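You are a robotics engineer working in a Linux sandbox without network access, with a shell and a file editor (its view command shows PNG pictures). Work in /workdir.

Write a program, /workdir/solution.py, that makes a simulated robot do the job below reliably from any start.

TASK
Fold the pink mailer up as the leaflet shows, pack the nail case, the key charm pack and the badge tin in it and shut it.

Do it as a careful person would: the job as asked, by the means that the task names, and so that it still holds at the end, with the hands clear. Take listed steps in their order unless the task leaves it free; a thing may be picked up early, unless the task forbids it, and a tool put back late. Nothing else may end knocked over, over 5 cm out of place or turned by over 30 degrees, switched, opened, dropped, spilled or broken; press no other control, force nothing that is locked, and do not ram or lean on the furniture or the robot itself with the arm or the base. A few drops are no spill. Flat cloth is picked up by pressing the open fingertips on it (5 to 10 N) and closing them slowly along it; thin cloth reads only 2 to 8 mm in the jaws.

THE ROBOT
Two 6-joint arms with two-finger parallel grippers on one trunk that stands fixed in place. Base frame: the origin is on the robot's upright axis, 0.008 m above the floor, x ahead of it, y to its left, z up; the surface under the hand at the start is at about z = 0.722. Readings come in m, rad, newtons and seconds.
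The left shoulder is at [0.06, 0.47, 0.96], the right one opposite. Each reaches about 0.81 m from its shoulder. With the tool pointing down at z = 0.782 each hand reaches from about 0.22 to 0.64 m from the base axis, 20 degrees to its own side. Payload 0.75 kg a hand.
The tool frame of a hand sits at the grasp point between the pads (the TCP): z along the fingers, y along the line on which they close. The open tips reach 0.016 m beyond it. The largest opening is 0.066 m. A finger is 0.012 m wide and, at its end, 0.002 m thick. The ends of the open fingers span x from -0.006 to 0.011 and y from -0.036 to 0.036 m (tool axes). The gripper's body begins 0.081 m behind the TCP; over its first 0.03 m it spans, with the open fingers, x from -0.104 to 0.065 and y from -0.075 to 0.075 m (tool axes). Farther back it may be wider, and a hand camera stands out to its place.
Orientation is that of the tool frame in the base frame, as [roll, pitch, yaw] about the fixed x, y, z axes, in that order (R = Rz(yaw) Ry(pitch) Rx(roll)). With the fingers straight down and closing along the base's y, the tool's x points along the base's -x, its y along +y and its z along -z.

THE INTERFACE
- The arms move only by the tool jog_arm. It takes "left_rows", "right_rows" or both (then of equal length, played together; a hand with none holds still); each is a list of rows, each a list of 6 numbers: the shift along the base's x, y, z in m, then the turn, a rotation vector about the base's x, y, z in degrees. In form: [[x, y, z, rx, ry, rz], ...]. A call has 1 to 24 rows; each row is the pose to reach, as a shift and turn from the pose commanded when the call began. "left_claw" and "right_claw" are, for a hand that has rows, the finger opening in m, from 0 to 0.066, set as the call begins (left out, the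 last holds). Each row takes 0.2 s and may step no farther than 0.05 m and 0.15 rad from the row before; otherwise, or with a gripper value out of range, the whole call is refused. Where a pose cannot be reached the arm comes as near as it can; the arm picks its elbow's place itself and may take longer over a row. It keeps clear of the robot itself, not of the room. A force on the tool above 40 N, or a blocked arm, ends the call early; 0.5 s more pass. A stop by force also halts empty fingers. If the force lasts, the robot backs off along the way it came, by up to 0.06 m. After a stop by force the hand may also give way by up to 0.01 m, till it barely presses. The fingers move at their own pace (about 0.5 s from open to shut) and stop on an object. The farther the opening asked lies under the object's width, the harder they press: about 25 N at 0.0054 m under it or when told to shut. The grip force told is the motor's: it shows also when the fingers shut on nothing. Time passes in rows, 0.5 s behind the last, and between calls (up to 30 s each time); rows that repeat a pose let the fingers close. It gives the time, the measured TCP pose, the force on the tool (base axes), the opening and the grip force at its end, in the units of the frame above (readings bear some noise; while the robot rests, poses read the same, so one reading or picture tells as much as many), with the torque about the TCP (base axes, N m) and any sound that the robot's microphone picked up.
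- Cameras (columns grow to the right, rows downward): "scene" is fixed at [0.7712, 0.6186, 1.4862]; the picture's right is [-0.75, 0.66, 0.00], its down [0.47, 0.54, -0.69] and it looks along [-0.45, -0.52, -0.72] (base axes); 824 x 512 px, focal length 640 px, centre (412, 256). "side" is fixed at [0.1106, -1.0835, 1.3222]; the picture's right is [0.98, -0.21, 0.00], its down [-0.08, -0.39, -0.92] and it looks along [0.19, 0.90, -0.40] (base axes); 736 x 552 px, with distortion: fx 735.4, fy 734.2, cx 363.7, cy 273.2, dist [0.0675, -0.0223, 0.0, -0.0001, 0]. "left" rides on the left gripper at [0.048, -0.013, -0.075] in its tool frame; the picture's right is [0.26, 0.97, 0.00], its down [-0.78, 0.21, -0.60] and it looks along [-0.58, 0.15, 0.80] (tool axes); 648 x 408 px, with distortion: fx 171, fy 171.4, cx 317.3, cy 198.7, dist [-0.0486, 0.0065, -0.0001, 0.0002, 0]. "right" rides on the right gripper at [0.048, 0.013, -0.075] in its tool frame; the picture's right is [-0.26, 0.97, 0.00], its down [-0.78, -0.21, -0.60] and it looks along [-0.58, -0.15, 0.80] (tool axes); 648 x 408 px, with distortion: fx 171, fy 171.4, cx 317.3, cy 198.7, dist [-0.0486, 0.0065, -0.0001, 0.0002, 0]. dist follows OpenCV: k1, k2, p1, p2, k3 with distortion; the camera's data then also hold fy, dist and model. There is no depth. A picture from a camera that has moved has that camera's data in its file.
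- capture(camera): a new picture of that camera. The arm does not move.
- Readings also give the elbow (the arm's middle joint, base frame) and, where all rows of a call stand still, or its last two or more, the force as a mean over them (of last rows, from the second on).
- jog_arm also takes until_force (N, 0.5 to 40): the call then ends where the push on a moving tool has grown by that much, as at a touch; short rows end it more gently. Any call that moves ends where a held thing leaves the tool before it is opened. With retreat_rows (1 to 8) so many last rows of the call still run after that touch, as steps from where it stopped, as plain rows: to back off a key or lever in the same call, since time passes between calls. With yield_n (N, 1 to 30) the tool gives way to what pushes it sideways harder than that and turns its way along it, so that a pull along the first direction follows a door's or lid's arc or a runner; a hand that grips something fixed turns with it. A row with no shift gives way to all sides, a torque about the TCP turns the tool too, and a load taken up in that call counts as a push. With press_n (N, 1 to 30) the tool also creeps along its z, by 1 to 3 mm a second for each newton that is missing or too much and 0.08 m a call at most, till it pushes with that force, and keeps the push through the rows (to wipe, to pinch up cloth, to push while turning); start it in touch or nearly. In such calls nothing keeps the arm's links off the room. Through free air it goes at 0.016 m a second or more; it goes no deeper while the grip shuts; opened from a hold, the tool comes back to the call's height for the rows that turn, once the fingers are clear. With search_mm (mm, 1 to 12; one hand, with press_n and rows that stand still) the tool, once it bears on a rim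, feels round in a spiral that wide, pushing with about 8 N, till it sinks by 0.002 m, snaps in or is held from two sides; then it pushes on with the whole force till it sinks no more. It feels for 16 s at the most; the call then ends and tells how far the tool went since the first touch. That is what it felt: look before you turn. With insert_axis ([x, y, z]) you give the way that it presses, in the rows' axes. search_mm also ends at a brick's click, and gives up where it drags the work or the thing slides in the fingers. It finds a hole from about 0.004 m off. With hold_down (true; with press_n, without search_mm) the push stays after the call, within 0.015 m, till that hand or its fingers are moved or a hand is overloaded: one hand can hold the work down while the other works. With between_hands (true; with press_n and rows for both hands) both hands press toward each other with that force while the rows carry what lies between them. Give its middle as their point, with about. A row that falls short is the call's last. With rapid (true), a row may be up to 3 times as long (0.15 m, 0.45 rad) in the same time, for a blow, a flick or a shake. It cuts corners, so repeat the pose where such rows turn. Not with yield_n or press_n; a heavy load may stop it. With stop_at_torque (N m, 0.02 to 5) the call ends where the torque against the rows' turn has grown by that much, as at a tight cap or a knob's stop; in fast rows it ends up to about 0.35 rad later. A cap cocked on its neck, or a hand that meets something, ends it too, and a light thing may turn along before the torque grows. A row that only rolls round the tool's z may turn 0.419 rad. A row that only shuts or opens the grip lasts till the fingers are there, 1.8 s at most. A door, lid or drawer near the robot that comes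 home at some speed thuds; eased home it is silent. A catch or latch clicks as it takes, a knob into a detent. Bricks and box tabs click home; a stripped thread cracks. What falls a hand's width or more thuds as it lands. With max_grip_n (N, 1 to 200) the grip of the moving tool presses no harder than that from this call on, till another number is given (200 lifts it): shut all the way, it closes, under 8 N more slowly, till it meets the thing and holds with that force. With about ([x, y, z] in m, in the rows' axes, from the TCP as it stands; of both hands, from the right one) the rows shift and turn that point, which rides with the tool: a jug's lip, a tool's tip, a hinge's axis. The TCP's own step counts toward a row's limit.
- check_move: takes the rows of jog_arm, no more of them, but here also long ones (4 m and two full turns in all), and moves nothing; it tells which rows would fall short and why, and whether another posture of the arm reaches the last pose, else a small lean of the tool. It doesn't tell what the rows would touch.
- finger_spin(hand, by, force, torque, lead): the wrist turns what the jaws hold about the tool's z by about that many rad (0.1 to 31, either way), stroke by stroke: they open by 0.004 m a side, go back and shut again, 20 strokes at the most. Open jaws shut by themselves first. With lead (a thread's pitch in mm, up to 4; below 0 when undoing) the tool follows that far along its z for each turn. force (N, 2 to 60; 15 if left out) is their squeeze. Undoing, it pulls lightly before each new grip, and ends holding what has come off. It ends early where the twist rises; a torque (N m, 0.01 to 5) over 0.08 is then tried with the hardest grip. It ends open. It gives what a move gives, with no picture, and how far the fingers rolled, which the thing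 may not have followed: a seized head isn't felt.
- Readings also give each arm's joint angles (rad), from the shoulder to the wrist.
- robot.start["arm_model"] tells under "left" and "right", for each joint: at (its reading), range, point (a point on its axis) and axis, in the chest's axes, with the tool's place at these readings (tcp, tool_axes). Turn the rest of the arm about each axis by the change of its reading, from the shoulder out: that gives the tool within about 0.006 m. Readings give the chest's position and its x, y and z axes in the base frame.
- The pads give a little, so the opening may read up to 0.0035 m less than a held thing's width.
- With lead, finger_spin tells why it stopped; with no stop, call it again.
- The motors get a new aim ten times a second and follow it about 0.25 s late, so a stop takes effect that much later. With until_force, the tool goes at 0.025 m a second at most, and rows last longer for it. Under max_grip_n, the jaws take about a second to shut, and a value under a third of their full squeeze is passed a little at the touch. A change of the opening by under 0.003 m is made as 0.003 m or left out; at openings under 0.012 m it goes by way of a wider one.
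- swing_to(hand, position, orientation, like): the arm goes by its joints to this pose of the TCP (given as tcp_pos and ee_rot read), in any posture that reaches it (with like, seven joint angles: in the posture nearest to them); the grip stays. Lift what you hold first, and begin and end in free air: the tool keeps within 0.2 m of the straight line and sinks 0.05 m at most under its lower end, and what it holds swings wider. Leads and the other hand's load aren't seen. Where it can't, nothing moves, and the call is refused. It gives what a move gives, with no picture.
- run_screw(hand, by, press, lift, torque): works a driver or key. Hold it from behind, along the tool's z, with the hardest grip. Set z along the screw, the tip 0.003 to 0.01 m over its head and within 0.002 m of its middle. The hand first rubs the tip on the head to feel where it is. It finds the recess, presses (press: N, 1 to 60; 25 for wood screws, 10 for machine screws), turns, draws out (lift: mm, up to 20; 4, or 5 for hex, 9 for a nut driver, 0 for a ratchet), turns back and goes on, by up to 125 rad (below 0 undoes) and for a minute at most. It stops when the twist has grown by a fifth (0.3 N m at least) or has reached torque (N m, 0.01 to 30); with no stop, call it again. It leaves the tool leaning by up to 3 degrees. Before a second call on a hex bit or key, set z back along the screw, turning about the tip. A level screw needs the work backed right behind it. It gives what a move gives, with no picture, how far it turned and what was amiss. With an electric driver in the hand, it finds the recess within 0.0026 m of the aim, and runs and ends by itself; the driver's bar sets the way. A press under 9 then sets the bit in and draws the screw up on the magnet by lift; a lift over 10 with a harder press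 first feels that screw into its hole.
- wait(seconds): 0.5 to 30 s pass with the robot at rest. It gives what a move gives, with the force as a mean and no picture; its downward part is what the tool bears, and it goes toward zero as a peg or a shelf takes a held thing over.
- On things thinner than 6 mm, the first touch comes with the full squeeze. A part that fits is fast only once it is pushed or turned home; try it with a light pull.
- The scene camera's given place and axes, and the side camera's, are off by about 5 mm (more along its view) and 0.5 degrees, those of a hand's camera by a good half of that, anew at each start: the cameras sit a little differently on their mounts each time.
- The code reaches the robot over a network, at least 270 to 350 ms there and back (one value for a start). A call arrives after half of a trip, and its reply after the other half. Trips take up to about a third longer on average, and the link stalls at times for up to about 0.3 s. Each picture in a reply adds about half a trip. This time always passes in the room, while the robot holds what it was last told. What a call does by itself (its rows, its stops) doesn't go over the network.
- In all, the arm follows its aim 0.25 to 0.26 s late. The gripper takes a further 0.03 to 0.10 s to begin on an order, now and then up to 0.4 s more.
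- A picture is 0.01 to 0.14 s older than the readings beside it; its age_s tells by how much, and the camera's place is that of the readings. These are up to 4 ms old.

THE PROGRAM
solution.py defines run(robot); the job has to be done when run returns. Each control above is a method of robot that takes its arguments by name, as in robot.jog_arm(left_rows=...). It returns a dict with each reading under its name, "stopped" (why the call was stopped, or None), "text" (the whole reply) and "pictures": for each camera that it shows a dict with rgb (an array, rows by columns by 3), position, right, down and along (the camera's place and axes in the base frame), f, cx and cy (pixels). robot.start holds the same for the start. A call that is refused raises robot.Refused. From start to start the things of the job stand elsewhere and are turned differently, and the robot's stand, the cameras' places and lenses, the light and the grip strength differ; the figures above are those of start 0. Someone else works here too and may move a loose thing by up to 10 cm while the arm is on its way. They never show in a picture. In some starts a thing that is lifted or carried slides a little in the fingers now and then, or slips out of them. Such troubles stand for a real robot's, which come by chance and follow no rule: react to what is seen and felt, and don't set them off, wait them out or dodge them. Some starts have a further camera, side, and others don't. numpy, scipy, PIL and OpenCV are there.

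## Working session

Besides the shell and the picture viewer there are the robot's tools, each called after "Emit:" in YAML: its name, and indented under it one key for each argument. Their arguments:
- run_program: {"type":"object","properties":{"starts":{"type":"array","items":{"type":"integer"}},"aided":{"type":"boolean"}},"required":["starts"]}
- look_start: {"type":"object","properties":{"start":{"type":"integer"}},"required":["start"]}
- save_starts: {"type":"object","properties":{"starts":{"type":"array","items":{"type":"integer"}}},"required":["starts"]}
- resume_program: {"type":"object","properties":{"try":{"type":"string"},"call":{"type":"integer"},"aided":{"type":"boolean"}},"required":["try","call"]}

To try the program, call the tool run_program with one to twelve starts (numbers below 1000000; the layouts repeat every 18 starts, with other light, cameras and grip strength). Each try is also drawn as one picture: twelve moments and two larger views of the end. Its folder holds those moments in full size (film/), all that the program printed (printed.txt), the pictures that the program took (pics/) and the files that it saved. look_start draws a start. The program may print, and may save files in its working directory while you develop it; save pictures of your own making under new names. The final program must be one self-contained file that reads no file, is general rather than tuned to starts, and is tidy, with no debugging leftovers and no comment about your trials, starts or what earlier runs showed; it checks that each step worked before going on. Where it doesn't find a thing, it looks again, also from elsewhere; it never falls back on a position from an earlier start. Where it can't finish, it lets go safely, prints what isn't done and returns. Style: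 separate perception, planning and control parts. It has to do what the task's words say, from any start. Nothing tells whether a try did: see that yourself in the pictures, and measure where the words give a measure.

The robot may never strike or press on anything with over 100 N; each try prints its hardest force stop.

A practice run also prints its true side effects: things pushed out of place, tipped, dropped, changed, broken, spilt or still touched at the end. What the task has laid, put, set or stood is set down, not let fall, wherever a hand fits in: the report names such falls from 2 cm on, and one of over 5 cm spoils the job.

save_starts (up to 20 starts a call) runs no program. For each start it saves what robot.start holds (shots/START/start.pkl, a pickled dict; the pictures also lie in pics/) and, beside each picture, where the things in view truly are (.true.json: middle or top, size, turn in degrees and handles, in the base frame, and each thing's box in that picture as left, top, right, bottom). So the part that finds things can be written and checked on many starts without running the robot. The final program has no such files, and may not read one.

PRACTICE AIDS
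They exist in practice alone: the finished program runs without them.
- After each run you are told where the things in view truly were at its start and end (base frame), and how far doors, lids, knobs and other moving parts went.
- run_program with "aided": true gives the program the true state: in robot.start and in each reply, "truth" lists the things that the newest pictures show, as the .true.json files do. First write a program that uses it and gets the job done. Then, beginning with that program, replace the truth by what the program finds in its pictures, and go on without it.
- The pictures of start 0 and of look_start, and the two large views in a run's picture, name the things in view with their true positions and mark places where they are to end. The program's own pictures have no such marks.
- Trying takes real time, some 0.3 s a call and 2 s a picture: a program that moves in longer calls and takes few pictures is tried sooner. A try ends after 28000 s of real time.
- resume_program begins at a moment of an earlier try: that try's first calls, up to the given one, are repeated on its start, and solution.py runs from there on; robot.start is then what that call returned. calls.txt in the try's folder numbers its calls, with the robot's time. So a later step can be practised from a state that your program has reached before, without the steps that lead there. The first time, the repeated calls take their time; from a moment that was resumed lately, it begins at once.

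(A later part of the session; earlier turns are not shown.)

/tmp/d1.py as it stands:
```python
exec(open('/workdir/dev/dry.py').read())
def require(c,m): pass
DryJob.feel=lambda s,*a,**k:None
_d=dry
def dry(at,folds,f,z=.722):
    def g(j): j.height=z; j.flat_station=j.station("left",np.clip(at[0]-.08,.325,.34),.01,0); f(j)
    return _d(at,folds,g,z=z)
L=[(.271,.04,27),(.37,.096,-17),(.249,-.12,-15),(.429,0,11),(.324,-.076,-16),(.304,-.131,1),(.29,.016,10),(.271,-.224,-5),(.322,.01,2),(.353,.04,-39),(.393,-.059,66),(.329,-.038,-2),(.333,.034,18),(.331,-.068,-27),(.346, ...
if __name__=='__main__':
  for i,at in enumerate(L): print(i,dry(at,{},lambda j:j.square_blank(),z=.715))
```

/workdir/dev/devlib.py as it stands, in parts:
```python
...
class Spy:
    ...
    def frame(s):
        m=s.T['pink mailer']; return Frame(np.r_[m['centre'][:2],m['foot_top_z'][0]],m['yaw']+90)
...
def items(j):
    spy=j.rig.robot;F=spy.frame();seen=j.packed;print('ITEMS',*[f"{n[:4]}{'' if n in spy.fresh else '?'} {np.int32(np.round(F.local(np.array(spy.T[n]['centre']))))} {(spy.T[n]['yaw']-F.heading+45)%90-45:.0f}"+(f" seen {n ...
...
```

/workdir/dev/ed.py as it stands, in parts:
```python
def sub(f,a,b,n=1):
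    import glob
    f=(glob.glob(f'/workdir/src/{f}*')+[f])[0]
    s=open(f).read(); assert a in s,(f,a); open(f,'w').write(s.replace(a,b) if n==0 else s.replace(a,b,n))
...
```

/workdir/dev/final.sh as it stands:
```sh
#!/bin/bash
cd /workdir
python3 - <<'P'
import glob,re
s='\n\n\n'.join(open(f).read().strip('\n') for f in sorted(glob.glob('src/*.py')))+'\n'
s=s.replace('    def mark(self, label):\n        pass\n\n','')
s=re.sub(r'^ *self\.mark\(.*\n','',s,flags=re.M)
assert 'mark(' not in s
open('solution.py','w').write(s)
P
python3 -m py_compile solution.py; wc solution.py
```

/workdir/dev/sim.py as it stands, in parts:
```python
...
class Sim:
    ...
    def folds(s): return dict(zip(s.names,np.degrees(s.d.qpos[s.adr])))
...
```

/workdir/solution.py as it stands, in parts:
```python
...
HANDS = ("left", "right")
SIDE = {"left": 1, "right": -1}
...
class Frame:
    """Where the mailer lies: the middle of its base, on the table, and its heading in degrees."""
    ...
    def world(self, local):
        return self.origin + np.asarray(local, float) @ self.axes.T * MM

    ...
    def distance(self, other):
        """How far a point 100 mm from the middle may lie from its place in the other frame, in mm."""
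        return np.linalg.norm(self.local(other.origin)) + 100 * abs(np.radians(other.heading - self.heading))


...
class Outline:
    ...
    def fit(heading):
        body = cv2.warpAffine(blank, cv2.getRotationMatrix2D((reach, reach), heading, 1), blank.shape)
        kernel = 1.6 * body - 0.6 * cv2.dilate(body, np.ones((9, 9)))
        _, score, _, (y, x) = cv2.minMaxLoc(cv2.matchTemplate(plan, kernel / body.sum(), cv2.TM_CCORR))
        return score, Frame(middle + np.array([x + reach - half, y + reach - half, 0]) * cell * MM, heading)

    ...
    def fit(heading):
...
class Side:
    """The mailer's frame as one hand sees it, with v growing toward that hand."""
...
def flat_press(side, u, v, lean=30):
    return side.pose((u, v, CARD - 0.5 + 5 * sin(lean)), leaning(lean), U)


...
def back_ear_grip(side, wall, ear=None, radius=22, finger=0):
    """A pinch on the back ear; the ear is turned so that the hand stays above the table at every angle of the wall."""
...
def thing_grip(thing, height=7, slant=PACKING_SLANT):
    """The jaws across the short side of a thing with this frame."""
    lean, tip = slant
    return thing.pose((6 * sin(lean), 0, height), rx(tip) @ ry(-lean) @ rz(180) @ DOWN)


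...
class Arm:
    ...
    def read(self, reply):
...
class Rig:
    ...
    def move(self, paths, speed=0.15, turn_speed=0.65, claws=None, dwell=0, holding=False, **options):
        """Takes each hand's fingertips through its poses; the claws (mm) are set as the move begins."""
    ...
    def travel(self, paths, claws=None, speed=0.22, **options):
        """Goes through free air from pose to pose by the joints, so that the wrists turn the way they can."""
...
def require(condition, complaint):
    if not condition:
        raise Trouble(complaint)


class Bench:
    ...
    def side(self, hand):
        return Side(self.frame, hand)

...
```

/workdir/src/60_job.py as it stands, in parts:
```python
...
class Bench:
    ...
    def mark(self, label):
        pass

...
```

```bash
cd /workdir && sed -n 1560,2090p solution.py
```

```text
        require(np.percentile(errors, 75) < 9, "the pictures of the mailer do not agree")
        self.height = self.frame.origin[2]
        # The folding begins before the robot, but not much nearer to the table's edge than the blank first lay.
        ahead = self.flat_station.origin[0] if self.flat_station else np.clip(self.frame.origin[0] - 0.08, 0.325, 0.34)
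        self.flat_station = self.station("left", ahead, 0.01, 0)

    def square_blank(self):
        """Brings the flat blank before the robot, with its lid pointing away."""
        self.survey(HANDS[int(self.frame.origin[1] < 0)])
        self.bring(self.flat_station)


class Folding(Bench):
    """The steps that fold the tray."""

    def lever(self, hand, name, crease, outward, length, jaw, roll, goal, lean=0):
        """Turns a flat flap up by pinching it from its crease to its cut edge, till it rests at the goal angle."""
        rig, arm = self.rig, self.rig[hand]
        wide = min(OPEN, length + 6)

        def grip(width, turn):
            return lever(self.side(hand), crease - outward[:2] * min(rest / 3, 3), outward, jaw, width, turn, lean=lean)

        rest = max(0, self.folds[name])
        self.approach(hand, grip(wide, 0), wide, up=25)
        for _ in range(4):
            rest = max(0, self.folds[name])
            self.trim(hand)
            rig.move({hand: backed_off(grip(wide, 0), up=5)}, 0.05)
            rig.move({hand: grip(wide, 0)}, 0.02)
            rig.press({hand: 18})
            span = length * cos(rest) - 1
            rig.move({hand: grip(span, 0.5)}, 0.005, claws={hand: 0}, max_grip_n=10, dwell=6)
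            for turn in np.linspace(0, roll, 5)[1:]:
                if arm.joints(grip(span, turn)) is None or arm.width < span - 9:
                    break
                rig.move({hand: grip(span, turn)}, turn_speed=0.25)
                if arm.width > span - 9:
                    self.folds[name] = max(rest, rest_angle(rest + turn) - 2)
            arm.push = np.zeros(3)
            rig.move({hand: backed_off(arm.aimed, up=4)}, 0.01, claws={hand: wide}, max_grip_n=200, dwell=1)
            rig.move({hand: [backed_off(arm.aimed, up=15), backed_off(grip(wide, 0), up=45)]})
            if self.folds[name] >= goal:
                return
        raise Trouble(f"the {name} flap would not lift")

    def grip_back_ear(self):
        """Brings the left hand's lower fingertip under the back ear's edge and pinches the ear."""
        rig, wall = self.rig, self.folds["back"]
        rig.bend_wrist("left", -1)
        side = self.side("left")
        if wall < 15:
            path = [back_ear_grip(side, 0, ear, radius, 15) for ear, radius in ((2, 68), (2, 49), (15, 44), (28, 32))]
        else:
            path = [back_ear_grip(side, wall, max(0, self.folds["left back ear"]), radius, 4) for radius in (70, 40, 25)]
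        rig.travel({"left": [backed_off(path[0], 40, 50), backed_off(path[0], up=10)]}, {"left": 30})
        rig.move({"left": path + [back_ear_grip(side, wall)]}, 0.04)
        self.pinch("left", "back ear")

    def raise_back_wall(self):
        """Takes the back wall by its ear and bends it far over, so that it springs back to upright."""
        rig, spans = self.rig, {"back": (0, 110), "left back ear": (-30, 60)}
        self.survey("left", spans)
        if self.folds["back"] < 15 and self.folds["left back ear"] < 13:
            self.bring(self.flat_station, 30)
            self.lever("left", "left back ear", (84, EAR_V), V, 54.5, V, 44, 14, lean=-18)
            self.leave("left")
        low, station = self.folds["back"] < 60, self.station("left", 0.427, 0, 4)
        self.hold_down("right", flat_press(self.side("right"), *((0, 60) if low else (5, 178))))
        self.survey("left", spans)
        require(self.folds["back"] >= 15 or self.folds["left back ear"] > 9, "the back ear did not lift")
        self.grip_back_ear()

        def turn(wall):
            rig.move({"left": [back_ear_grip(self.side("left"), a) for a in np.linspace(self.folds["back"], wall, 9)[1:]]},
                     turn_speed=0.4)
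            self.folds["back"] = wall
            self.feel("left", "back ear")

        if low:
            turn(65)
            rig.press({"right": 5})
            self.slide(station)
            self.leave("right", back=70)
            self.hold_down("right", flat_press(self.side("right"), 5, 178))
        turn(110)
        turn(166)
        rig.wait(25)
        turn(83)
        rig.claw("left", 30)
        rig.move({"left": backed_off(rig["left"].aimed, 90, 20)})
        rig.bend_wrist("left", 1)
        self.leave("right", back=50)
        self.survey("left", {**spans, "right back ear": (-30, 10)})
        require(self.folds["back"] > 74, "the back wall does not stay up")

    def raise_front_wall(self):
        """Lifts the front wall's edge and pushes the wall far over, so that it springs back to nearly upright."""
        rig, spans = self.rig, {"front": (0, 110)}
        self.survey("right", spans)
        if self.folds["front"] > 72:
            return
        self.bring(self.station("left", 0.419, 0, 0))
        if self.folds["front"] < 11:
            self.lever("right", "front", (-BASE_U, 50), -U, WALL, U, 32, 11)
        self.hold_down("right", flat_press(self.side("right"), 24, 115, 42), width=0)
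        rest = self.folds["front"] - 1

        def push(wall, inward=0):
            side = self.side("left")
            return side.shifted(front_wall_push(side, wall), U * inward)

        self.approach("left", push(rest, -14), 56, up=25)
        self.trim("left")
        rig.move({"left": [push(rest, -14), push(rest, 3)] + [push(a, 3) for a in range(30, 61, 10) if a > rest]}, 0.04)
        rig.move({"left": [push(a) for a in np.linspace(70, 151, 9)]}, 0.06, dwell=5)
        rig.move({"left": [push(a) for a in np.linspace(140, 70, 7)]}, 0.08)
        self.leave("left", up=40)
        self.leave("right", back=50)
        self.survey("left", spans)
        require(self.folds["front"] > 62, "the front wall does not stay up")

    def start_side(self, hand):
        """Lifts a side flap's edge off the table, so that it can be pinched later."""
        name = hand + " inner"
        self.survey(hand, {name: (0, 40)})
        if self.folds[name] < 14:
            self.lever(hand, name, (-10, INNER_V), V, 60.6, -V, 44, 16)
            self.survey(hand, {name: (0, 40)})
        require(self.folds[name] > 12, "the side flap's edge did not lift")

    def fold_ear(self, hand, wall):
        """Pushes an ear in and pinches it against its wall, so that it stays square to it."""
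        name, side = f"{hand} {wall} ear", self.side(hand)
        angles = np.linspace(min(self.folds[name], -6) - 22, 105, 11)
        path = [ear_push(side, wall, np.interp(a, (0, 50), (self.folds[wall], 84)), a) for a in angles]
        self.approach(hand, path[0], 46, back=45)
        self.rig.move({hand: path}, 0.08)
        upright = 87 if wall == "back" else self.folds[wall]
        for width, angle in ((32, upright - 6), (19, upright - 4), (9, upright), (22, upright)):
            self.rig.move({hand: ear_pinch(side, wall, angle, width)}, 0.06, claws={hand: width})
        wide = ear_pinch(side, wall, upright, 42)
        self.rig.move({hand: [wide, backed_off(wide, 100 if wall == "back" else 55)]}, 0.08, claws={hand: 46})
        self.folds[name] = rest_angle(168)

    def fold_ears(self, hand):
        ears = {wall: f"{hand} {wall} ear" for wall in ENDS}
        due = [wall for wall, name in ears.items() if self.folds[name] <= FOLDED_IN]
        self.steady_for(hand)
        for wall in due:
            self.fold_ear(hand, wall)
        self.check_flaps(hand, ears.values(), ahead=5)

    def curl_side(self, hand):
        """Lifts a side flap and bends its upper creases, so that it stays curled toward the tray."""
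        rig, side, outer = self.rig, self.side(hand), self.folds[hand + " outer"]
        if outer < 10:
            grip = side_wall_grip(side, 0, 20)
            start = side.shifted(grip, (0, 30, 14))
        else:
            grip = side_wall_grip(side, outer, outer + 20)
            start = backed_off(grip, 33)
        self.approach(hand, start, 28, up=20)
        rig.move({hand: [start, grip]}, 0.06)
        self.pinch(hand, "side flap", (0.8, 14))
        states = (14, 42), (30, 52), (45, 62), (60, 70), (72, 76), (84, 80)
        rig.move({hand: [side_wall_grip(side, *state) for state in states if state[0] > outer]}, 0.07)
        self.feel(hand, "side flap")
        rig.claw(hand, 30)

        def press(*states, **options):
            rig.move({hand: [side_wall_press(side, state[:3], state[3]) for state in states]}, 0.06, **options)

        press((80, 0, 15, 46), (84, 0, 15, 17), claws={hand: 60})
        press((90, 10, 15, 17), (90, 40, 15, 17), (90, 65, 15, 17))
        press((90, 85, 32, 17))
        self.folds.update(side_folds(49, 34, 22, hand))
        press((90, 60, 17, 20), (75, 45, 17, 35), (60, 42, 17, 45), (42, 40, 17, 50))
        rig.move({hand: backed_off(rig[hand].aimed, 40)})
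        self.survey(hand, {hand + " outer": (0, 70)})
        require(self.folds[hand + " outer"] > 30, "the side flap does not stay curled")

    def roll_over(self, hand):
        """Rolls the curled side flap over the ears; the jaws end astride it."""
        side = self.side(hand)
        curl = [0, self.folds[hand + " top"] - 5, self.folds[hand + " inner"] - 12]
        states = np.maximum(curl, [(30, 40, 15), (45, 45, 17), (65, 48, 18), (82, 52, 20), (89, 60, 26), (90, 65, 33)])
        path = [side_wall_roll(side, state)[0] for state in states]
        self.approach(hand, path[0], OPEN)
        self.rig.move({hand: path[1:]}, 0.06)
        self.folds.update(side_folds(47, 62, 54, hand))
        for top, inner in ((70, 48), (72, 64), (72, 79), (70, 93)):
            pose, width = side_wall_roll(side, (90, top, inner))
            self.rig.move({hand: pose}, 0.06, claws={hand: width})

    def lock_side(self, hand):
        """Squeezes the side wall between the jaws flat and pushes its tabs into their slots."""
        rig, side = self.rig, self.side(hand)
        # Rocking the shut jaws lifts the tabs over the base where they catch on it.
        for leans in ((-9, -9, -9, -5, -1), (3, 5, -3, -11, -5), (3, 7, -3, -12, -5)):
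            rig.move({hand: [side_wall_squeeze(side, lean) for lean in leans]}, 0.04, 0.2, claws={hand: 0}, dwell=3)
            if rig[hand].width < 13:
                break
        rig.move({hand: side_wall_squeeze(side, -5)}, 0.04, claws={hand: 0}, max_grip_n=9, dwell=1)
        rig.press({hand: 22})
        flat = rig[hand].width < 14
        rig.press({hand: 0})
        rig.claw(hand, 34, max_grip_n=200)
        ridge = side.pose((-12, BASE_V - 5, WALL + CARD), leaning(0, -5), -V)
        rig.move({hand: backed_off(ridge, up=14)})
        if flat:
            rig.claw(hand, 0)
            rig.move({hand: ridge}, 0.03)
            rig.press({hand: 15})
            self.folds.update(side_folds(*LOCKED, hand))
        self.leave(hand, up=60)

    def roll_side(self, hand):
        """Both tabs must be heard to click; a wall that stands after a second go is locked as well."""
        outer = hand + " outer"
        self.steady_for(hand, {outer: (0, 92)})
        again, clicks = self.folds[hand + " top"] > 52, self.rig.clicks
        if self.folds[hand + " top"] < 22:
            self.curl_side(hand)
        if again and self.folds[outer] > 66:
            self.approach(hand, side_wall_squeeze(self.side(hand), -5), OPEN, back=70)
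            self.rig.move({hand: side_wall_squeeze(self.side(hand), -5)}, 0.06)
        else:
            self.roll_over(hand)
        self.lock_side(hand)
        self.survey(hand, {outer: (0, 92)})
        locked = self.folds[outer] > 55 if self.rig.clicks - clicks >= 2 else again and self.folds[outer] > 70
        self.folds.update(side_folds(*LOCKED if locked else (self.folds[outer], 62, 54), hand))
        require(locked, "the side wall's tabs did not take")


class Packing(Bench):
    """The steps that move the things."""

    def overlook(self, hand, lookout=LOOKOUTS[0]):
        self.rig.travel({hand: thing_grip(self.station(hand, *lookout, 40), 250)}, {hand: OPEN}, dwell=1)
        return self.look(hand)

    def seek(self, name):
        """Looks for a thing on the table, from one place after another: (the hand on its side, its frame)."""
        for lookout in LOOKOUTS:
            for hand in sorted(HANDS, key=lambda hand: hand != self.nearest.get(name)):
                thing = self.spot(self.overlook(hand, lookout), name) or self.spot(self.look("scene"), name)
                if lookout != LOOKOUTS[0]:
                    self.overlook(hand)
                if thing:
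                    self.nearest[name] = HANDS[int(thing.origin[1] < 0)]
                    return self.nearest[name], thing
        raise Trouble(f"the {name} is nowhere in sight")

    def facing(self, hand, name, thing, slants):
        """The thing's frame, turned to the side from which the hand takes it best, and the hand's slant."""
        length, width, _ = THINGS[name]

        def merit(way):
            frame, (lean, tip) = way
            poses = [thing_grip(frame, height, (lean, tip)) for height in (7, 45, 100)]
            ease = min(0.3, *map(self.rig[hand].ease, poses))
            if self.folds["back"] > 45:
                ease = min(ease, *(clearance(self.frame, pose, width + 8) / 40 for pose in poses))
            return ease and ease + (ease > 0) * (3 - abs(tip) / 10 + 0.03 * (cos(frame.heading) + cos(3 * lean - 45)))

        turns = range(0, 360, 15 if length == width else 180)
        best = max(((thing.moved((0, 0, 0), turn), slant) for turn in turns for slant in slants), key=merit)
        return best if merit(best) > 0 else None

    def home_in(self, hand, name, thing, slants):
        """Comes down over a thing on the table, looking at it again on the way; gives its frame and the hand's slant."""
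        height = 100
        for _ in range(7):
            way = self.facing(hand, name, thing, slants)
            require(way, f"the {name} lies where the {hand} hand cannot take it")
            if not height:
                return way
            self.rig.travel({hand: thing_grip(way[0], height, way[1])}, {hand: OPEN}, dwell=1)
            seen = self.spot(self.look(hand), name)
            require(seen, f"the {name} is gone from its place")
            off = np.linalg.norm(thing.local(seen.origin))
            thing, height = seen, 100 if off > 30 else 45 if off > 6 or height > 45 else 0
        raise Trouble(f"the {name} does not lie still")

    def pick(self, hand, name, thing, slant, opening=12):
        """Takes a thing across its short side and lifts it a little."""
        rig, width = self.rig, THINGS[name][1]
        grip = thing_grip(thing, GRIP_HEIGHTS[name], slant)
        rig.move({hand: [backed_off(grip, up=23), grip]}, 0.05, claws={hand: width + opening}, dwell=1)
        rig.move({}, claws={hand: 0}, max_grip_n=14, dwell=5)
        self.feel(hand, name, (width - 5, width + 3))
        self.load = hand, name, grip
        rig.move({hand: backed_off(grip, up=10)}, 0.04, holding=True)
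        self.feel(hand, name, (width - 5, width + 3))

    def park(self, hand, name, thing, frames):
        """Sets a thing down on bare table beside the work."""
        rig, view = self.rig, self.overlook(hand)
        radius, height = thing_radius(name), GRIP_HEIGHTS[name]
        room = free_radius(view, self.station(hand, 0.42, 0.37, 0).origin, thing.origin, radius + 12)
        others = [self.spot(view, other) for other in THINGS if other != name]
        places = [place for place in (self.station(hand, x, y, 0) for x, y in PARKING)
                  if not in_the_way(name, place.origin - V * SIDE[hand] * 0.008, frames)
                  and all(np.linalg.norm(place.local(other.origin)) > 105 for other in others if other)]
        require(places, f"there is no room to put the {name} aside")
        thing, slant = self.home_in(hand, name, thing, ANY_SLANT)

        def merit(place):
            ease = min(rig[hand].ease(thing_grip(place, z, own)) for z in (7, 100) for own in {slant, PACKING_SLANT})
            return min(room(place.origin), radius + 35) + 200 * min(ease, 0.25) - place.distance(thing) / 20

        place = max((place.moved((0, 0, 0), thing.heading + turn) for place in places for turn in range(-90, 91, 45)),
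                    key=merit)
        self.pick(hand, name, thing, slant)
        rig.travel({hand: [thing_grip(frame, height + z, slant) for frame, z in ((thing, 28), (place, 28), (place, 12))]},
                   speed=0.15, holding=True)
        self.set_down(thing_grip(place, height, slant), 12)

    def clear_table(self):
        """Puts aside the things that lie where the blank is to be moved and folded."""
        goal = self.flat_station
        halfway = Frame(goal.origin, self.frame.heading)
        frames = self.frame.way_to(halfway) + halfway.way_to(goal)
        for name in THINGS:
            hand, thing = self.seek(name)
            if in_the_way(name, thing.origin, frames):
                self.park(hand, name, thing, frames)
                require(not in_the_way(name, self.seek(name)[1].origin, frames), f"the {name} is still in the way")

    def over_tray(self, v, height):
        return thing_grip(self.frame.moved((-20, v, height)))

    def inspect(self, hand):
        """Looks into the tray and notes where the things lie in it, in its own frame."""
        self.rig.move({hand: self.over_tray(0, 105)}, claws={hand: OPEN}, dwell=1)
        self.packed = things_in_tray(self.trim(hand), self.frame)

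    def leave_tray(self, hand):
        self.rig.move({hand: self.over_tray(195 * SIDE[hand], 170)})

    def fetch(self, name):
        """Takes a thing from the table and brings it low to the tray's side; gives the hand and its way on."""
        hand, thing = self.seek(name)
        if not self.facing(hand, name, thing, ANY_SLANT) and np.linalg.norm(self.frame.local(thing.origin)) < 230:
            self.hold(OTHER[hand], self.station(OTHER[hand], 0.395, 0.08, 0))
            self.release()
            raise Trouble(f"the {name} lay too close to the mailer")
        if not self.facing(hand, name, thing, [PACKING_SLANT]):
            self.park(hand, name, thing, [self.frame])
            hand, thing = self.seek(name)
        self.pick(hand, name, *self.home_in(hand, name, thing, [PACKING_SLANT]))
        self.rig.travel({hand: [backed_off(self.load[2], up=28), self.over_tray(215 * SIDE[hand], 28)]}, speed=0.12,
                        holding=True)
        outline = Outline(self.look(hand), self.frame.origin)
        require(outline.agreement(self.frame, self.folds) > 0.6, "the mailer has moved")
        return hand, [self.over_tray(v, 76) for v in (160 * SIDE[hand], BERTHS[name] / 2)]

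    def take_up(self, hand, name):
        """Takes up a thing that lies amiss in the tray; gives the hand's way on, or None if it doesn't fit in there."""
        lying = self.packed[name]
        thing = self.frame.moved(lying.origin / MM + off_middle(name, lying), lying.heading)
        way = self.facing(hand, name, thing, TRAY_SLANTS)
        if not way:
            return None
        self.rig.move({hand: thing_grip(way[0], 90, way[1])}, claws={hand: THINGS[name][1] + 7})
        self.pick(hand, name, *way, opening=7)
        return [backed_off(self.load[2], up=30)]

    def pack(self, name):
        rig, hand = self.rig, self.nearest[name]
        self.release()
        self.survey(hand)
        rig.travel({hand: self.over_tray(195 * SIDE[hand], 170)})
        self.inspect(hand)
        again = name in self.packed
        if again:
            path = self.take_up(hand, name)
        else:
            self.leave_tray(hand)
            hand, path = self.fetch(name)
        if path:
            grip = berth_grip(self.frame, name, self.packed)
            rig.move({hand: path + [backed_off(grip, 45), backed_off(grip, 14)]}, 0.12, holding=True)
            self.set_down(grip, 4)
            self.inspect(hand)
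        self.leave_tray(hand)
        require(name in self.packed, f"the {name} is not in the mailer")
        require(again or self.packed[name].origin[2] < (CARD + 12) * MM, f"the {name} does not lie on the base")
        require(not path or lies_clear(name, self.packed[name]), f"the {name} does not lie clear of the lid's flaps")


class Closing(Bench):
    """The steps on the lid."""

    def bend_tuck(self, hand):
        rig, side, rest = self.rig, self.side(hand), self.folds["tuck"]
        grip = tuck_grip(side, rest)
        rig.travel({hand: [side.shifted(grip, (-20, 130, 20)), side.shifted(grip, V * 45)]}, {hand: 40})
        rig.move({hand: grip}, 0.06)
        self.pinch(hand, "tuck")
        for angles in ((rest, 55), (55, 114), (114, 55)):
            rig.move({hand: [tuck_grip(side, a) for a in np.linspace(*angles, 7)[1:]]}, turn_speed=0.4)
        self.folds["tuck"] = rest_angle(112)
        rig.claw(hand, 30)
        rig.move({hand: side.shifted(rig[hand].aimed, V * 110)})

    def fold_wing(self, hand):
        """Pushes a wing in and pinches it against the lid, so that it stays square to it."""
        rig, side = self.rig, self.side(hand)
        path = [wing_push(side, a) for a in np.linspace(-25, 105, 11)]
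        rig.travel({hand: [side.shifted(path[0], (-60, 80, 30)), backed_off(path[0], 45)]}, {hand: 46})
        rig.move({hand: path}, 0.08)
        for width in (32, 19, 9, 22):
            rig.move({hand: wing_pinch(side, width)}, 0.06, claws={hand: width})
        wide = wing_pinch(side, 42)
        rig.move({hand: [wide, backed_off(wide, 100)]}, 0.08, claws={hand: 46})
        self.folds[hand + " wing"] = rest_angle(168)

    def fold_lid_flaps(self, hand):
        wing, spans = hand + " wing", {"tuck": (0, 90)}
        self.steady_for(hand, {**spans, wing: (0, 100)})
        if self.folds["tuck"] < 25:
            self.bend_tuck(hand)
        self.fold_wing(hand)
        self.check_flaps(hand, [wing], spans)
        require(self.folds["tuck"] >= 25, "the tuck does not stay bent")

    def pin(self, hand):
        """Keeps the tray from sliding, by leaning on the rim of a side wall from outside."""
        self.survey(hand)
        rig, side = self.rig, self.side(hand)
        path = [side.shifted(ridge_pin(side), by) for by in ((0, 20, 6), (0, -3, 5), (0, -3, 0))]
        self.approach(hand, path[0], PIN_OPENING, back=30)
        rig.move({hand: path}, 0.03)
        self.holder = hand, {"back": 50, "up": 10}
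        rig.press({hand: 12})
        require(rig[hand].held_up > -7, "the fingertip has missed the side wall's rim")

    def lift_lid(self, hand):
        """Opens a lid again that has come down with its tuck outside."""
        side = self.side(hand)
        path = [tuck_lift(side, lid, self.folds["tuck"]) for lid in np.linspace(self.folds["lid"], -12, 9)]
        self.approach(hand, path[0], 0, back=55)
        self.rig.move({hand: path + path[-2:-6:-1] + [side.shifted(path[-5], V * 110)]}, 0.08)
        self.folds["lid"] = 25

    def shut_lid(self, hand):
        """Leads the tuck in behind the front wall with one fingertip while the other one brings the lid down."""
        rig, side, lid = self.rig, self.side(hand), self.folds["lid"] + self.folds["back"] - 90
        states = [(lid, self.folds["tuck"], 6, 26), (4, 82, 8, 21), (8, 97, 8, 19), (18, 104, 4, 7), (30, 111, 0, 0),
                  (42, 118, -10, 0), (53, 123, -20, 0), (62, 123, -28, 0), (69, 116, -32, 0)]
        guides = [tuck_guide(side, max(lid, state[0]), *state[1:]) for state in states]
        pose, width = guides[0]
        rig.travel({hand: [side.shifted(pose, (-20, 120, 40)), backed_off(pose, up=35)]}, {hand: width})
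        for pose, width in guides:
            rig.move({hand: pose}, 0.05, 0.3, claws={hand: width})
        for state in ((74, -15, 53), (78, -8, 60), (90, 0, OPEN)):
            rig.move({hand: lid_push(side, *state)}, 0.03, 0.3, claws={hand: state[2]})
        rig.press({hand: 10})
        ajar = rig[hand].held_up
        rig.press({hand: 0})
        rig.move({hand: backed_off(rig[hand].aimed, up=25)}, 0.02)
        self.folds.update(lid=90, tuck=90)
        self.leave(hand, up=30)
        require(ajar < 7, "the lid does not go right down")

    def shut(self):
        hand, spans = "left", {"lid": (0, 92), "tuck": (30, 100)}
        if self.holder:
            self.rig.press({self.holder[0]: 0})
            self.slide(self.station(hand, 0.385, 0.06, 0), self.holder[:1])
            self.release()
        else:
            self.survey(hand, spans)
        require(self.folds["lid"] < 66 or self.folds["tuck"] < 75, "something in the mailer keeps the lid ajar")
        self.pin(OTHER[hand])
        self.survey(hand, spans)
        if self.folds["lid"] > 40:
            self.lift_lid(hand)
            self.survey(hand, spans)
        self.shut_lid(hand)
        self.survey(hand, spans)
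        self.release()
        require(self.folds["lid"] > 80, "the lid does not stay shut")


# ----------------------------------------------------------------------------
# The job
# ----------------------------------------------------------------------------

class Job(Opening, Folding, Packing, Closing):

    def steps(self):
        """The whole job, in the leaflet's order: (what it does, method, arguments)."""
        return [("find the mailer", self.calibrate, 5),
                ("make room for it", self.clear_table),
                ("lay it square", self.square_blank),
                ("measure the arms against it", self.calibrate),
                ("see that it still lies square", self.square_blank),
                ("raise the back wall", self.raise_back_wall),
                ("raise the front wall", self.raise_front_wall),
                *((f"lift the {hand} side's edge", self.start_side, hand) for hand in HANDS),
                *((f"fold the {hand} ears in", self.fold_ears, hand) for hand in HANDS),
                *((f"roll the {hand} side over and lock it", self.roll_side, hand) for hand in HANDS[::-1]),
                *((f"pack the {name}", self.pack, name) for name in THINGS),
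                *((f"bend the lid's {hand} flaps", self.fold_lid_flaps, hand) for hand in HANDS),
                ("shut the lid", self.shut)]

    def attempt(self, what, step, *arguments):
        """Tries a step, letting go and beginning it anew after each trouble; gives whether it worked."""
        for _ in range(4):
            try:
                step(*arguments)
                return True
            except Trouble as trouble:
                print(f"Could not {what}: {trouble}.")
                if self.frame:
                    self.let_go()
        return False


def run(robot):
    job = Job(Rig(robot))
    steps = job.steps()
    for number, step in enumerate(steps):
        if not job.attempt(*step):
            print("Not done: " + "; ".join(what for what, *_ in steps[number:]) + ".")
            return
    print("The mailer is folded, packed and shut.")
```

```bash
cd /workdir && cat dev/ed.py | head -40 && cat > /tmp/t.py <<'E'
import sys; sys.path.insert(0,'dev')
from ed import sub
sub('55','OPEN = 66\n','')
sub('10','TIP = np.array([0.0033, 0, 0.016])\n','TIP = np.array([0.0033, 0, 0.016])\nOPEN = 66\n')
sub('40','''        return [Frame(self.origin + (goal.origin - self.origin) * share,
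                      self.heading + (goal.heading - self.heading) * share) for share in np.arange(1, steps + 1) / steps]
''','''        shift, turn = goal.origin - self.origin, goal.heading - self.heading
        return [Frame(self.origin + shift * k / steps, self.heading + turn * k / steps) for k in range(1, steps + 1)]
''')
sub('40','"""Rays through a picture that vote for card (1) or against it (-1), but for those that may show an arm or a thing."""','"""Rays through a picture that vote for card (1) or against it (-1); those on an arm or a thing are left out."""')
sub('50','"""A pinch on the back ear; the ear is turned so that the hand stays above the table at every angle of the wall."""','"""A pinch on the back ear, which is turned so that the hand stays above the table at every angle of the wall."""')
sub('60','''        require(fit.support > 25 and fit.agreement > 0.6 and self.frame.distance(fit.frame) < 30, "the mailer has moved")
''','''        found = fit.support > 25 and fit.agreement > 0.6
        require(found and self.frame.distance(fit.frame) < 30, "the mailer has moved")
''')
sub('60','''        paths = {hand: [flat_press(Side(Frame(frame.world(across * SIDE[hand]), 0), hand), 0, 0, 33) for frame in frames]
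                 for hand in HANDS}
''','''        paths = {hand: [flat_press(Side(Frame(frame.world(across * s), 0), hand), 0, 0, 33) for frame in frames]
                 for hand, s in SIDE.items()}
''')
sub('60','''            rig.move({"left": [back_ear_grip(self.side("left"), a) for a in np.linspace(self.folds["back"], wall, 9)[1:]]},
                     turn_speed=0.4)
''','''            angles = np.linspace(self.folds["back"], wall, 9)[1:]
            rig.move({"left": [back_ear_grip(self.side("left"), a) for a in angles]}, turn_speed=0.4)
''')
sub('60','''            path = [back_ear_grip(side, wall, max(0, self.folds["left back ear"]), radius, 4) for radius in (70, 40, 25)]
''','''            ear = max(0, self.folds["left back ear"])
            path = [back_ear_grip(side, wall, ear, radius, 4) for radius in (70, 40, 25)]
''')
sub('60','"""Comes down over a thing on the table, looking at it again on the way; gives its frame and the hand\'s slant."""','"""Comes down over a thing on the table, looking again on the way; gives its frame and the hand\'s slant."""')
sub('60','''        rig.travel({hand: [thing_grip(frame, height + z, slant) for frame, z in ((thing, 28), (place, 28), (place, 12))]},
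                   speed=0.15, holding=True)
''','''        path = [thing_grip(frame, height + z, slant) for frame, z in ((thing, 28), (place, 28), (place, 12))]
        rig.travel({hand: path}, speed=0.15, holding=True)
''')
E
python3 /tmp/t.py
python3 - <<'E'
s=open('/workdir/dev/final.sh').read()
s=s.replace("assert 'mark('","s=re.sub(r'^ *self\\.(force|squeeze) = .*\\n','',s,flags=re.M)\nassert 'mark('")
open('/workdir/dev/final.sh','w').write(s)
E
dev/final.sh; awk 'length>120{print FILENAME": "FNR": "length}' solution.py; grep -n "\.force\b\|\.squeeze\b" solution.py; python3 -c "import solution"; head -30 /tmp/d2.py
```

```text
def sub(f,a,b,n=1):
    import glob
    f=(glob.glob(f'/workdir/src/{f}*')+[f])[0]
    s=open(f).read(); assert a in s,(f,a); open(f,'w').write(s.replace(a,b) if n==0 else s.replace(a,b,n))
def put(f,text,after=None):
    """replace (or add) whole defs, given with their indentation"""
    import re,glob
    f=(glob.glob(f'/workdir/src/{f}*')+[f])[0]
    text=text.strip('\n')+'\n';ind=re.match(' *',text).group()
    s=open(f).read()
    def span(name):
        m=re.search(rf'^{ind}(def|class) {name}\b.*\n((({ind} .*)|)\n)*',s,re.M)
        return m and (m.start(),m.start()+len(m.group().rstrip('\n'))+1)
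    for part in re.split(rf'^(?={ind}(?:def|class) )',text,flags=re.M)[1:]:
        name=re.match(r' *\w+ (\w+)',part).group(1);part=part.rstrip('\n')+'\n';sp=span(name);gap='\n' if ind else '\n\n'
        if sp: s=s[:sp[0]]+part+s[sp[1]:]
        else:
            e=span(after)[1] if after else len(s.rstrip('\n'))+1
            s=s[:e]+gap+part+s[e:]
        after=name
    open(f,'w').write(s)
def drop(f,*names):
    import re,glob
    f=(glob.glob(f'/workdir/src/{f}*')+[f])[0];s=open(f).read()
    for name in names:
        s,n=re.subn(rf'^( *)(def|class) {name}\b.*\n(((\1 .*)|)\n)*','',s,count=1,flags=re.M);assert n,name
    open(f,'w').write(s)
 2090 12222 99233 solution.py
solution.py: 798: 121
__name__='x'
exec(open('/tmp/d1.py').read())
for i in (2,7,17,3): print(i,dry(L[i],{},lambda j:j.square_blank(),z=.715))
for z in (.712,.742):
  print('z',z)
  for x in (.325,.34,.35): print('back',x,dry((x,.01,0),{},lambda j:j.raise_back_wall(),z))
  for w,e in((20,20),(35,15),(50,10),(70,-5)): print('backretry',w,dry((.33 if w<60 else .41,.01,0),{'back':w,'left back ear':e},lambda j:j.raise_back_wall(),z), dry((.41,0,0),{'back':w,'left back ear':e},lambda j:j.raise_back_wall(),z))
  f={'back':83}
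  print('front',dry((.41,0,0),f,lambda j:j.raise_front_wall(),z)); f['front']=78
  print('frontretry',dry((.41,0,0),{'back':83,'front':45},lambda j:j.raise_front_wall(),z))
  for h in HANDS: print('side',dry((.41,0,0),f,lambda j:j.start_side(h),z))
  f.update({'left inner':17,'right inner':17})
  for h in HANDS: print('ears',dry((.41,0,0),f,lambda j:j.fold_ears(h),z))
  for h in HANDS: print('roll',dry((.41,0,0),f,lambda j:j.roll_side(h),z))
  print('roll2',dry((.395,0,0),{**f,'right outer':90},lambda j:j.roll_side('left'),z))
  print('lockretry',dry((.395,0,0),{**f,'right outer':90,'left outer':45,'left top':62,'left inner':54},lambda j:j.roll_side('left'),z))
  f.update({'left outer':90,'right outer':90})
  def g(j,h): j.packed={'a':1};j.fold_lid_flaps(h)
  for h in HANDS: print('flaps',dry((.395,0,3),f,lambda j:g(j,h),z))
  print('shut',dry((.395,0,0),{**f,'tuck':54},lambda j:j.shut(),z))
  for h in HANDS:
    for lk in LOOKOUTS:
      DryJob.look=lambda s,c:None
      r=dry((.395,0,0),f,lambda j:j.overlook(h,lk),z)
      if 'bad' in r: print('overlook',h,lk,r)
    def g(j): j.rig.travel({h:j.over_tray(195*SIDE[h],170)});j.rig.move({h:j.over_tray(0,105)});j.leave_tray(h);j.rig.travel({h:j.over_tray(215*SIDE[h],28)});j.rig.move({h:[j.over_tray(160*SIDE[h],76),j.over_tray(-28*SIDE[h],76)]})
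    print('tray',dry((.395,0.005,3),f,g,z))
```

```bash
cd /workdir && sed -n 798p solution.py; python3 - <<'E'
import sys; sys.path.insert(0,'dev')
from ed import sub
sub('50','"""One fingertip on a crease and the other one dip mm lower, at the flap\'s cut edge; the hand turns with the flap."""','"""One fingertip on a crease and the other dip mm lower, at the flap\'s cut edge; the hand turns with the flap."""')
E
dev/final.sh; awk 'length>120{print FILENAME": "FNR": "length}' solution.py; python3 -c "import solution"; (timeout 300 python3 /tmp/d2.py 2>&1 | cut -c1-150 | tail -50)
```

```text
    """One fingertip on a crease and the other one dip mm lower, at the flap's cut edge; the hand turns with the flap."""
 2090 12221 99229 solution.py
2 t56 l: sh<36 el>112 q4<92 wr 24..72 q6<134 r: sh<51 el>76 q4<89 wr 23..73 q6<129
7 t27 r: sh<50 el>78 q4<47 wr 31..81 q6<129
17 t88 l: sh<42 el>95 q4<92 wr 22..74 q6<134 r: sh<42 el>102 q4<90 wr 21..72 q6<129
3 t23 l: sh<11 el>95 q4<6 wr 69..73 q6<45 r: sh<51 el>77 q4<18 wr 26..73 q6<58
z 0.712
back 0.325 t107 l: sh<65 el>53 q4<130 wr 25..91 q6<162 r: sh<49 el>83 q4<60 wr 22..73 q6<108
back 0.34 t105 l: sh<67 el>49 q4<130 wr 25..92 q6<164 r: sh<49 el>83 q4<57 wr 23..72 q6<108
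back 0.35 t119 l: sh<61 el>61 q4<131 wr 25..79 q6<166 r: sh<49 el>83 q4<55 wr 24..72 q6<108
backretry 20 t77 l: sh<54 el>91 q4<127 wr 25..73 q6<147 r: sh<49 el>83 q4<59 wr 22..73 q6<108 t74 l: sh<57 el>69 q4<132 wr 25..73 q6<156 r: sh<49 el>8
backretry 35 t75 l: sh<54 el>91 q4<110 wr 25..73 q6<114 r: sh<49 el>83 q4<59 wr 22..73 q6<108 t72 l: sh<54 el>82 q4<118 wr 25..73 q6<125 r: sh<49 el>8
backretry 50 t76 l: sh<54 el>91 q4<98 wr 25..73 q6<90 r: sh<49 el>83 q4<59 wr 22..73 q6<108 t72 l: sh<54 el>89 q4<105 wr 25..73 q6<95 r: sh<49 el>83 q
backretry 70 t55 l: sh<55 el>89 q4<101 wr 25..73 q6<90 r: sh<40 el>106 q4<57 wr 32..73 q6<110 t54 l: sh<55 el>88 q4<101 wr 25..73 q6<90 r: sh<39 el>10
front t58 l: sh<58 el>63 q4<48 wr 34..73 q6<55 r: sh<62 el>53 q4<75 wr 37..87 q6<124
frontretry t37 l: sh<58 el>63 q4<48 wr 34..73 q6<55 r: sh<46 el>94 q4<75 wr 37..73 q6<124
side t30 l: sh<60 el>63 q4<25 wr 39..93 q6<144
side t30 r: sh<60 el>63 q4<25 wr 39..93 q6<144
Traceback (most recent call last):
  File "/tmp/d2.py", line 13, in <module>
    for h in HANDS: print('ears',dry((.41,0,0),f,lambda j:j.fold_ears(h),z))
                                 ~~~^^^^^^^^^^^^^^^^^^^^^^^^^^^^^^^^^^^^^^^
  File "<string>", line 7, in dry
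  File "<string>", line 46, in dry
  File "<string>", line 27, in dry
  File "<string>", line 43, in g
  File "<string>", line 6, in g
  File "/tmp/d2.py", line 13, in <lambda>
    for h in HANDS: print('ears',dry((.41,0,0),f,lambda j:j.fold_ears(h),z))
                                                          ~~~~~~~~~~~^^^
  File "<string>", line 1727, in fold_ears
  File "<string>", line 1344, in check_flaps
  File "<string>", line 603, in flap_angle
  File "<string>", line 603, in <genexpr>
  File "<string>", line 599, in paleness
  File "<string>", line 356, in profiles
AttributeError: 'NoneType' object has no attribute 'project'
```

Emit:
run_program:
  starts: [126,127,128,129,130,131,132,133,134,135,136,137]

```text
start 126: the program ran to its end; ended at 1196 s after 581 calls; force stops 0; side effects: none; picture: runs/050_start126/film.png
truly, at the start (base frame, m): pink mailer middle [0.271, 0.04, 0.734], turned -63.0 degrees; nail case middle [0.503, -0.114, 0.741], turned -155.0 degrees; pink mailer inside top [0.275, 0.042, 0.736], turned -63.0 degrees; key charm pack middle [0.49, -0.238, 0.742], turned 40.0 degrees; badge tin middle [0.25, 0.39, 0.742], turned -46.0 degrees; pink mailer left lid wing middle [0.381, 0.22, 0.734], turned to 0.0 degrees (shut 90.0, open 0.0); pink mailer left back ear middle [0.295, 0.188, 0.734], turned to 0.0 degrees (shut 90.0, open 0.0); pink mailer lid middle [0.431, 0.122, 0.734], turned to -0.0 degrees (shut 90.0, open 0.0); pink mailer right wall top middle [0.346, -0.107, 0.734], turned to 0.0 degrees (shut 90.0, open 0.0); pink mailer right inner wall middle [0.362, -0.137, 0.734], turned to 0.0 degrees (shut 90.0, open 0.0); pink mailer back wall middle [0.352, 0.081, 0.734], turned to -0.0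 degrees (shut 90.0, open 0.0); pink mailer right outer wall middle [0.33, -0.076, 0.734], turned to -0.0 degrees (shut 90.0, open 0.0); pink mailer left outer wall middle [0.212, 0.156, 0.734], turned to -0.0 degrees (shut 90.0, open 0.0); pink mailer right front ear middle [0.247, -0.109, 0.734], turned to -0.0 degrees (shut 90.0, open 0.0); pink mailer left wall top middle [0.196, 0.187, 0.734], turned to 0.0 degrees (shut 90.0, open 0.0); pink mailer tuck flap middle [0.507, 0.16, 0.734], turned to -0.0 degrees (shut 90.0, open 0.0)
truly, at the end (base frame, m): pink mailer middle [0.39, 0.063, 0.734], turned -91.0 degrees; nail case middle [0.389, 0.009, 0.744], turned 178.0 degrees; pink mailer inside top [0.394, 0.062, 0.736], turned -91.0 degrees; key charm pack middle [0.393, 0.118, 0.745], turned 89.0 degrees; badge tin middle [0.39, 0.061, 0.745], turned -167.0 degrees; pink mailer left wall top middle [0.391, 0.158, 0.798], turned to 81.5 degrees (shut 90.0, open 0.0); pink mailer right wall top middle [0.388, -0.033, 0.798], turned to 81.5 degrees (shut 90.0, open 0.0); pink mailer left lid wing middle [0.391, 0.15, 0.771], turned to 89.1 degrees (shut 90.0, open 0.0); pink mailer left outer wall middle [0.391, 0.161, 0.766], turned to 89.6 degrees (shut 90.0, open 0.0); pink mailer right lid wing middle [0.389, -0.025, 0.771], turned to 89.1 degrees (shut 90.0, open 0.0); pink mailer right outer wall middle [0.388, -0.036, 0.766], turned to 89.6 degrees (shut 90.0, open 0.0); pink mailer right front ear middle [0.355, -0.032, 0.765], turned to 89.5 degrees (shut 90.0, open 0.0); pink mailer left front ear middle [0.358, 0.158, 0.765], turned to 89.5 degrees (shut 90.0, open 0.0); pink mailer left inner wall middle [0.391, 0.154, 0.767], turned to 97.8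 degrees (shut 90.0, open 0.0); pink mailer right inner wall middle [0.388, -0.029, 0.767], turned to 97.8 degrees (shut 90.0, open 0.0); pink mailer left back ear middle [0.423, 0.157, 0.764], turned to 89.5 degrees (shut 90.0, open 0.0)
truly, parts that move: pink mailer left lid wing turns from 90 (shut) to 0 (open) degrees: 0 at the start, 0 to 161.4 on the way, 89.1 at the end; pink mailer left back ear turns from 90 (shut) to 0 (open) degrees: 0 at the start, -32.2 to 166.5 on the way, 89.5 at the end; pink mailer lid turns from 90 (shut) to 0 (open) degrees: -0 at the start, -0.8 to 91.1 on the way, 91.1 at the end; pink mailer right wall top turns from 90 (shut) to 0 (open) degrees: 0 at the start, -2.8 to 98.2 on the way, 81.5 at the end; pink mailer right inner wall turns from 90 (shut) to 0 (open) degrees: 0 at the start, 0 to 110.5 on the way, 97.8 at the end; pink mailer back wall turns from 90 (shut) to 0 (open) degrees: -0 at the start, -0 to 91.2 on the way, 91.2 at the end; pink mailer right outer wall turns from 90 (shut) to 0 (open) degrees: -0 at the start, -3.3 to 90.4 on the way, 89.6 at the end; pink mailer left outer wall turns from 90 (shut) to 0 (open) degrees: -0 at the start, -0.3 to 90.4 on the way, 89.6 at the end
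The mailer is folded, packed and shut.

start 127: the program ran to its end; ended at 1240 s after 611 calls; force stops 0; side effects: none; picture: runs/050_start127/film.png
truly, at the start (base frame, m): pink mailer middle [0.32, 0.046, 0.728], turned -107.0 degrees; nail case middle [0.422, -0.291, 0.735], turned -39.0 degrees; pink mailer inside top [0.324, 0.045, 0.729], turned -107.0 degrees; key charm pack middle [0.282, -0.378, 0.735], turned -167.0 degrees; badge tin middle [0.506, 0.289, 0.735], turned 174.0 degrees; pink mailer left outer wall middle [0.358, 0.171, 0.728], turned to -0.0 degrees (shut 90.0, open 0.0); pink mailer left wall top middle [0.368, 0.204, 0.728], turned to 0.0 degrees (shut 90.0, open 0.0); pink mailer left back ear middle [0.441, 0.136, 0.728], turned to 0.0 degrees (shut 90.0, open 0.0); pink mailer left inner wall middle [0.378, 0.237, 0.728], turned to 0.0 degrees (shut 90.0, open 0.0); pink mailer left front ear middle [0.27, 0.188, 0.728], turned to -0.0 degrees (shut 90.0, open 0.0); pink mailer back wall middle [0.407, 0.02, 0.728], turned to -0.0 degrees (shut 90.0, open 0.0); pink mailer left lid wing middle [0.524, 0.099, 0.728], turned to 0.0 degrees (shut 90.0, open 0.0); pink mailer front wall middle [0.234, 0.073, 0.728], turned to 0.0 degrees (shut 90.0, open 0.0); pink mailer lid middle [0.491, -0.006, 0.728], turned to -0.0 degrees (shut 90.0, open 0.0); pink mailer right inner wall middle [0.261, -0.144, 0.728], turned to 0.0 degrees (shut 90.0, open 0.0); pink mailer right back ear middle [0.37, -0.096, 0.728], turned to 0.0 degrees (shut 90.0, open 0.0)
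truly, at the end (base frame, m): pink mailer middle [0.38, 0.064, 0.728], turned -90.0 degrees; nail case middle [0.378, 0.01, 0.738], turned -2.0 degrees; pink mailer inside top [0.384, 0.064, 0.729], turned -90.0 degrees; key charm pack middle [0.38, 0.12, 0.738], turned -90.0 degrees; badge tin middle [0.384, 0.064, 0.738], turned 168.0 degrees; pink mailer right wall top middle [0.379, -0.031, 0.791], turned to 81.2 degrees (shut 90.0, open 0.0); pink mailer left wall top middle [0.38, 0.159, 0.791], turned to 81.6 degrees (shut 90.0, open 0.0); pink mailer right lid wing middle [0.38, -0.023, 0.765], turned to 89.1 degrees (shut 90.0, open 0.0); pink mailer right outer wall middle [0.379, -0.035, 0.76], turned to 89.6 degrees (shut 90.0, open 0.0); pink mailer right front ear middle [0.346, -0.031, 0.758], turned to 89.5 degrees (shut 90.0, open 0.0); pink mailer left lid wing middle [0.381, 0.151, 0.765], turned to 89.1 degrees (shut 90.0, open 0.0); pink mailer left outer wall middle [0.38, 0.162, 0.76], turned to 89.6 degrees (shut 90.0, open 0.0); pink mailer right inner wall middle [0.379, -0.027, 0.761], turned to 98.0 degrees (shut 90.0, open 0.0); pink mailer left front ear middle [0.347, 0.159, 0.758], turned to 89.5 degrees (shut 90.0, open 0.0); pink mailer left inner wall middle [0.38, 0.155, 0.761], turned to 97.7 degrees (shut 90.0, open 0.0); pink mailer right back ear middle [0.411, -0.031, 0.758], turned to 89.5 degrees (shut 90.0, open 0.0)
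truly, parts that move: pink mailer left outer wall turns from 90 (shut) to 0 (open) degrees: -0 at the start, -0 to 90.4 on the way, 89.6 at the end; pink mailer left wall top turns from 90 (shut) to 0 (open) degrees: 0 at the start, -3.7 to 99.4 on the way, 81.6 at the end; pink mailer left back ear turns from 90 (shut) to 0 (open) degrees: 0 at the start, -35.1 to 169.4 on the way, 89.5 at the end; pink mailer left inner wall turns from 90 (shut) to 0 (open) degrees: 0 at the start, 0 to 111.2 on the way, 97.7 at the end; pink mailer left front ear turns from 90 (shut) to 0 (open) degrees: -0 at the start, -5.1 to 170.9 on the way, 89.5 at the end; pink mailer back wall turns from 90 (shut) to 0 (open) degrees: -0 at the start, -0 to 91.2 on the way, 91.1 at the end; pink mailer left lid wing turns from 90 (shut) to 0 (open) degrees: 0 at the start, 0 to 164.5 on the way, 89.1 at the end; pink mailer front wall turns from 90 (shut) to 0 (open) degrees: 0 at the start, 0 to 138.7 on the way, 89.2 at the end
Could not pack the badge tin: stopped in row 5 (left hand): the held thing left the tool; the commanded pose is now the measured one.
The mailer is folded, packed and shut.

start 128: the program ran to its end; ended at 1296 s after 619 calls; force stops 0; side effects: none; picture: runs/050_start128/film.png
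truly, at the start (base frame, m): pink mailer middle [0.249, -0.12, 0.734], turned -105.0 degrees; nail case middle [0.293, -0.513, 0.741], turned 59.0 degrees; pink mailer inside top [0.253, -0.121, 0.735], turned -105.0 degrees; key charm pack middle [0.445, -0.376, 0.741], turned 25.0 degrees; badge tin middle [0.252, 0.169, 0.741], turned 153.0 degrees; pink mailer left back ear middle [0.367, -0.026, 0.734], turned to 0.0 degrees (shut 90.0, open 0.0); pink mailer left outer wall middle [0.283, 0.005, 0.734], turned to -0.0 degrees (shut 90.0, open 0.0); pink mailer left wall top middle [0.292, 0.039, 0.734], turned to 0.0 degrees (shut 90.0, open 0.0); pink mailer left inner wall middle [0.3, 0.072, 0.734], turned to 0.0 degrees (shut 90.0, open 0.0); pink mailer left lid wing middle [0.452, -0.06, 0.734], turned to 0.0 degrees (shut 90.0, open 0.0); pink mailer back wall middle [0.337, -0.144, 0.734], turned to -0.0 degrees (shut 90.0, open 0.0); pink mailer left front ear middle [0.194, 0.02, 0.734], turned to -0.0 degrees (shut 90.0, open 0.0); pink mailer lid middle [0.423, -0.166, 0.734], turned to -0.0 degrees (shut 90.0, open 0.0); pink mailer front wall middle [0.162, -0.097, 0.734], turned to 0.0 degrees (shut 90.0, open 0.0); pink mailer tuck flap middle [0.505, -0.188, 0.734], turned to -0.0 degrees (shut 90.0, open 0.0); pink mailer right back ear middle [0.304, -0.26, 0.734], turned to 0.0 degrees (shut 90.0, open 0.0)
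truly, at the end (base frame, m): pink mailer middle [0.386, 0.052, 0.734], turned -91.0 degrees; nail case middle [0.383, -0.001, 0.744], turned -3.0 degrees; pink mailer inside top [0.39, 0.052, 0.735], turned -91.0 degrees; key charm pack middle [0.388, 0.109, 0.744], turned 89.0 degrees; badge tin middle [0.39, 0.052, 0.744], turned 152.0 degrees; pink mailer right wall top middle [0.385, -0.043, 0.797], turned to 82.3 degrees (shut 90.0, open 0.0); pink mailer left wall top middle [0.388, 0.147, 0.797], turned to 82.4 degrees (shut 90.0, open 0.0); pink mailer right lid wing middle [0.385, -0.035, 0.771], turned to 89.1 degrees (shut 90.0, open 0.0); pink mailer right outer wall middle [0.385, -0.046, 0.765], turned to 89.6 degrees (shut 90.0, open 0.0); pink mailer right front ear middle [0.352, -0.042, 0.764], turned to 89.5 degrees (shut 90.0, open 0.0); pink mailer right inner wall middle [0.385, -0.039, 0.767], turned to 97.0 degrees (shut 90.0, open 0.0); pink mailer left lid wing middle [0.389, 0.14, 0.771], turned to 89.1 degrees (shut 90.0, open 0.0); pink mailer left outer wall middle [0.388, 0.151, 0.765], turned to 89.6 degrees (shut 90.0, open 0.0); pink mailer left front ear middle [0.355, 0.148, 0.764], turned to 89.5 degrees (shut 90.0, open 0.0); pink mailer left inner wall middle [0.388, 0.144, 0.767], turned to 96.8 degrees (shut 90.0, open 0.0); pink mailer right back ear middle [0.417, -0.043, 0.763], turned to 89.5 degrees (shut 90.0, open 0.0)
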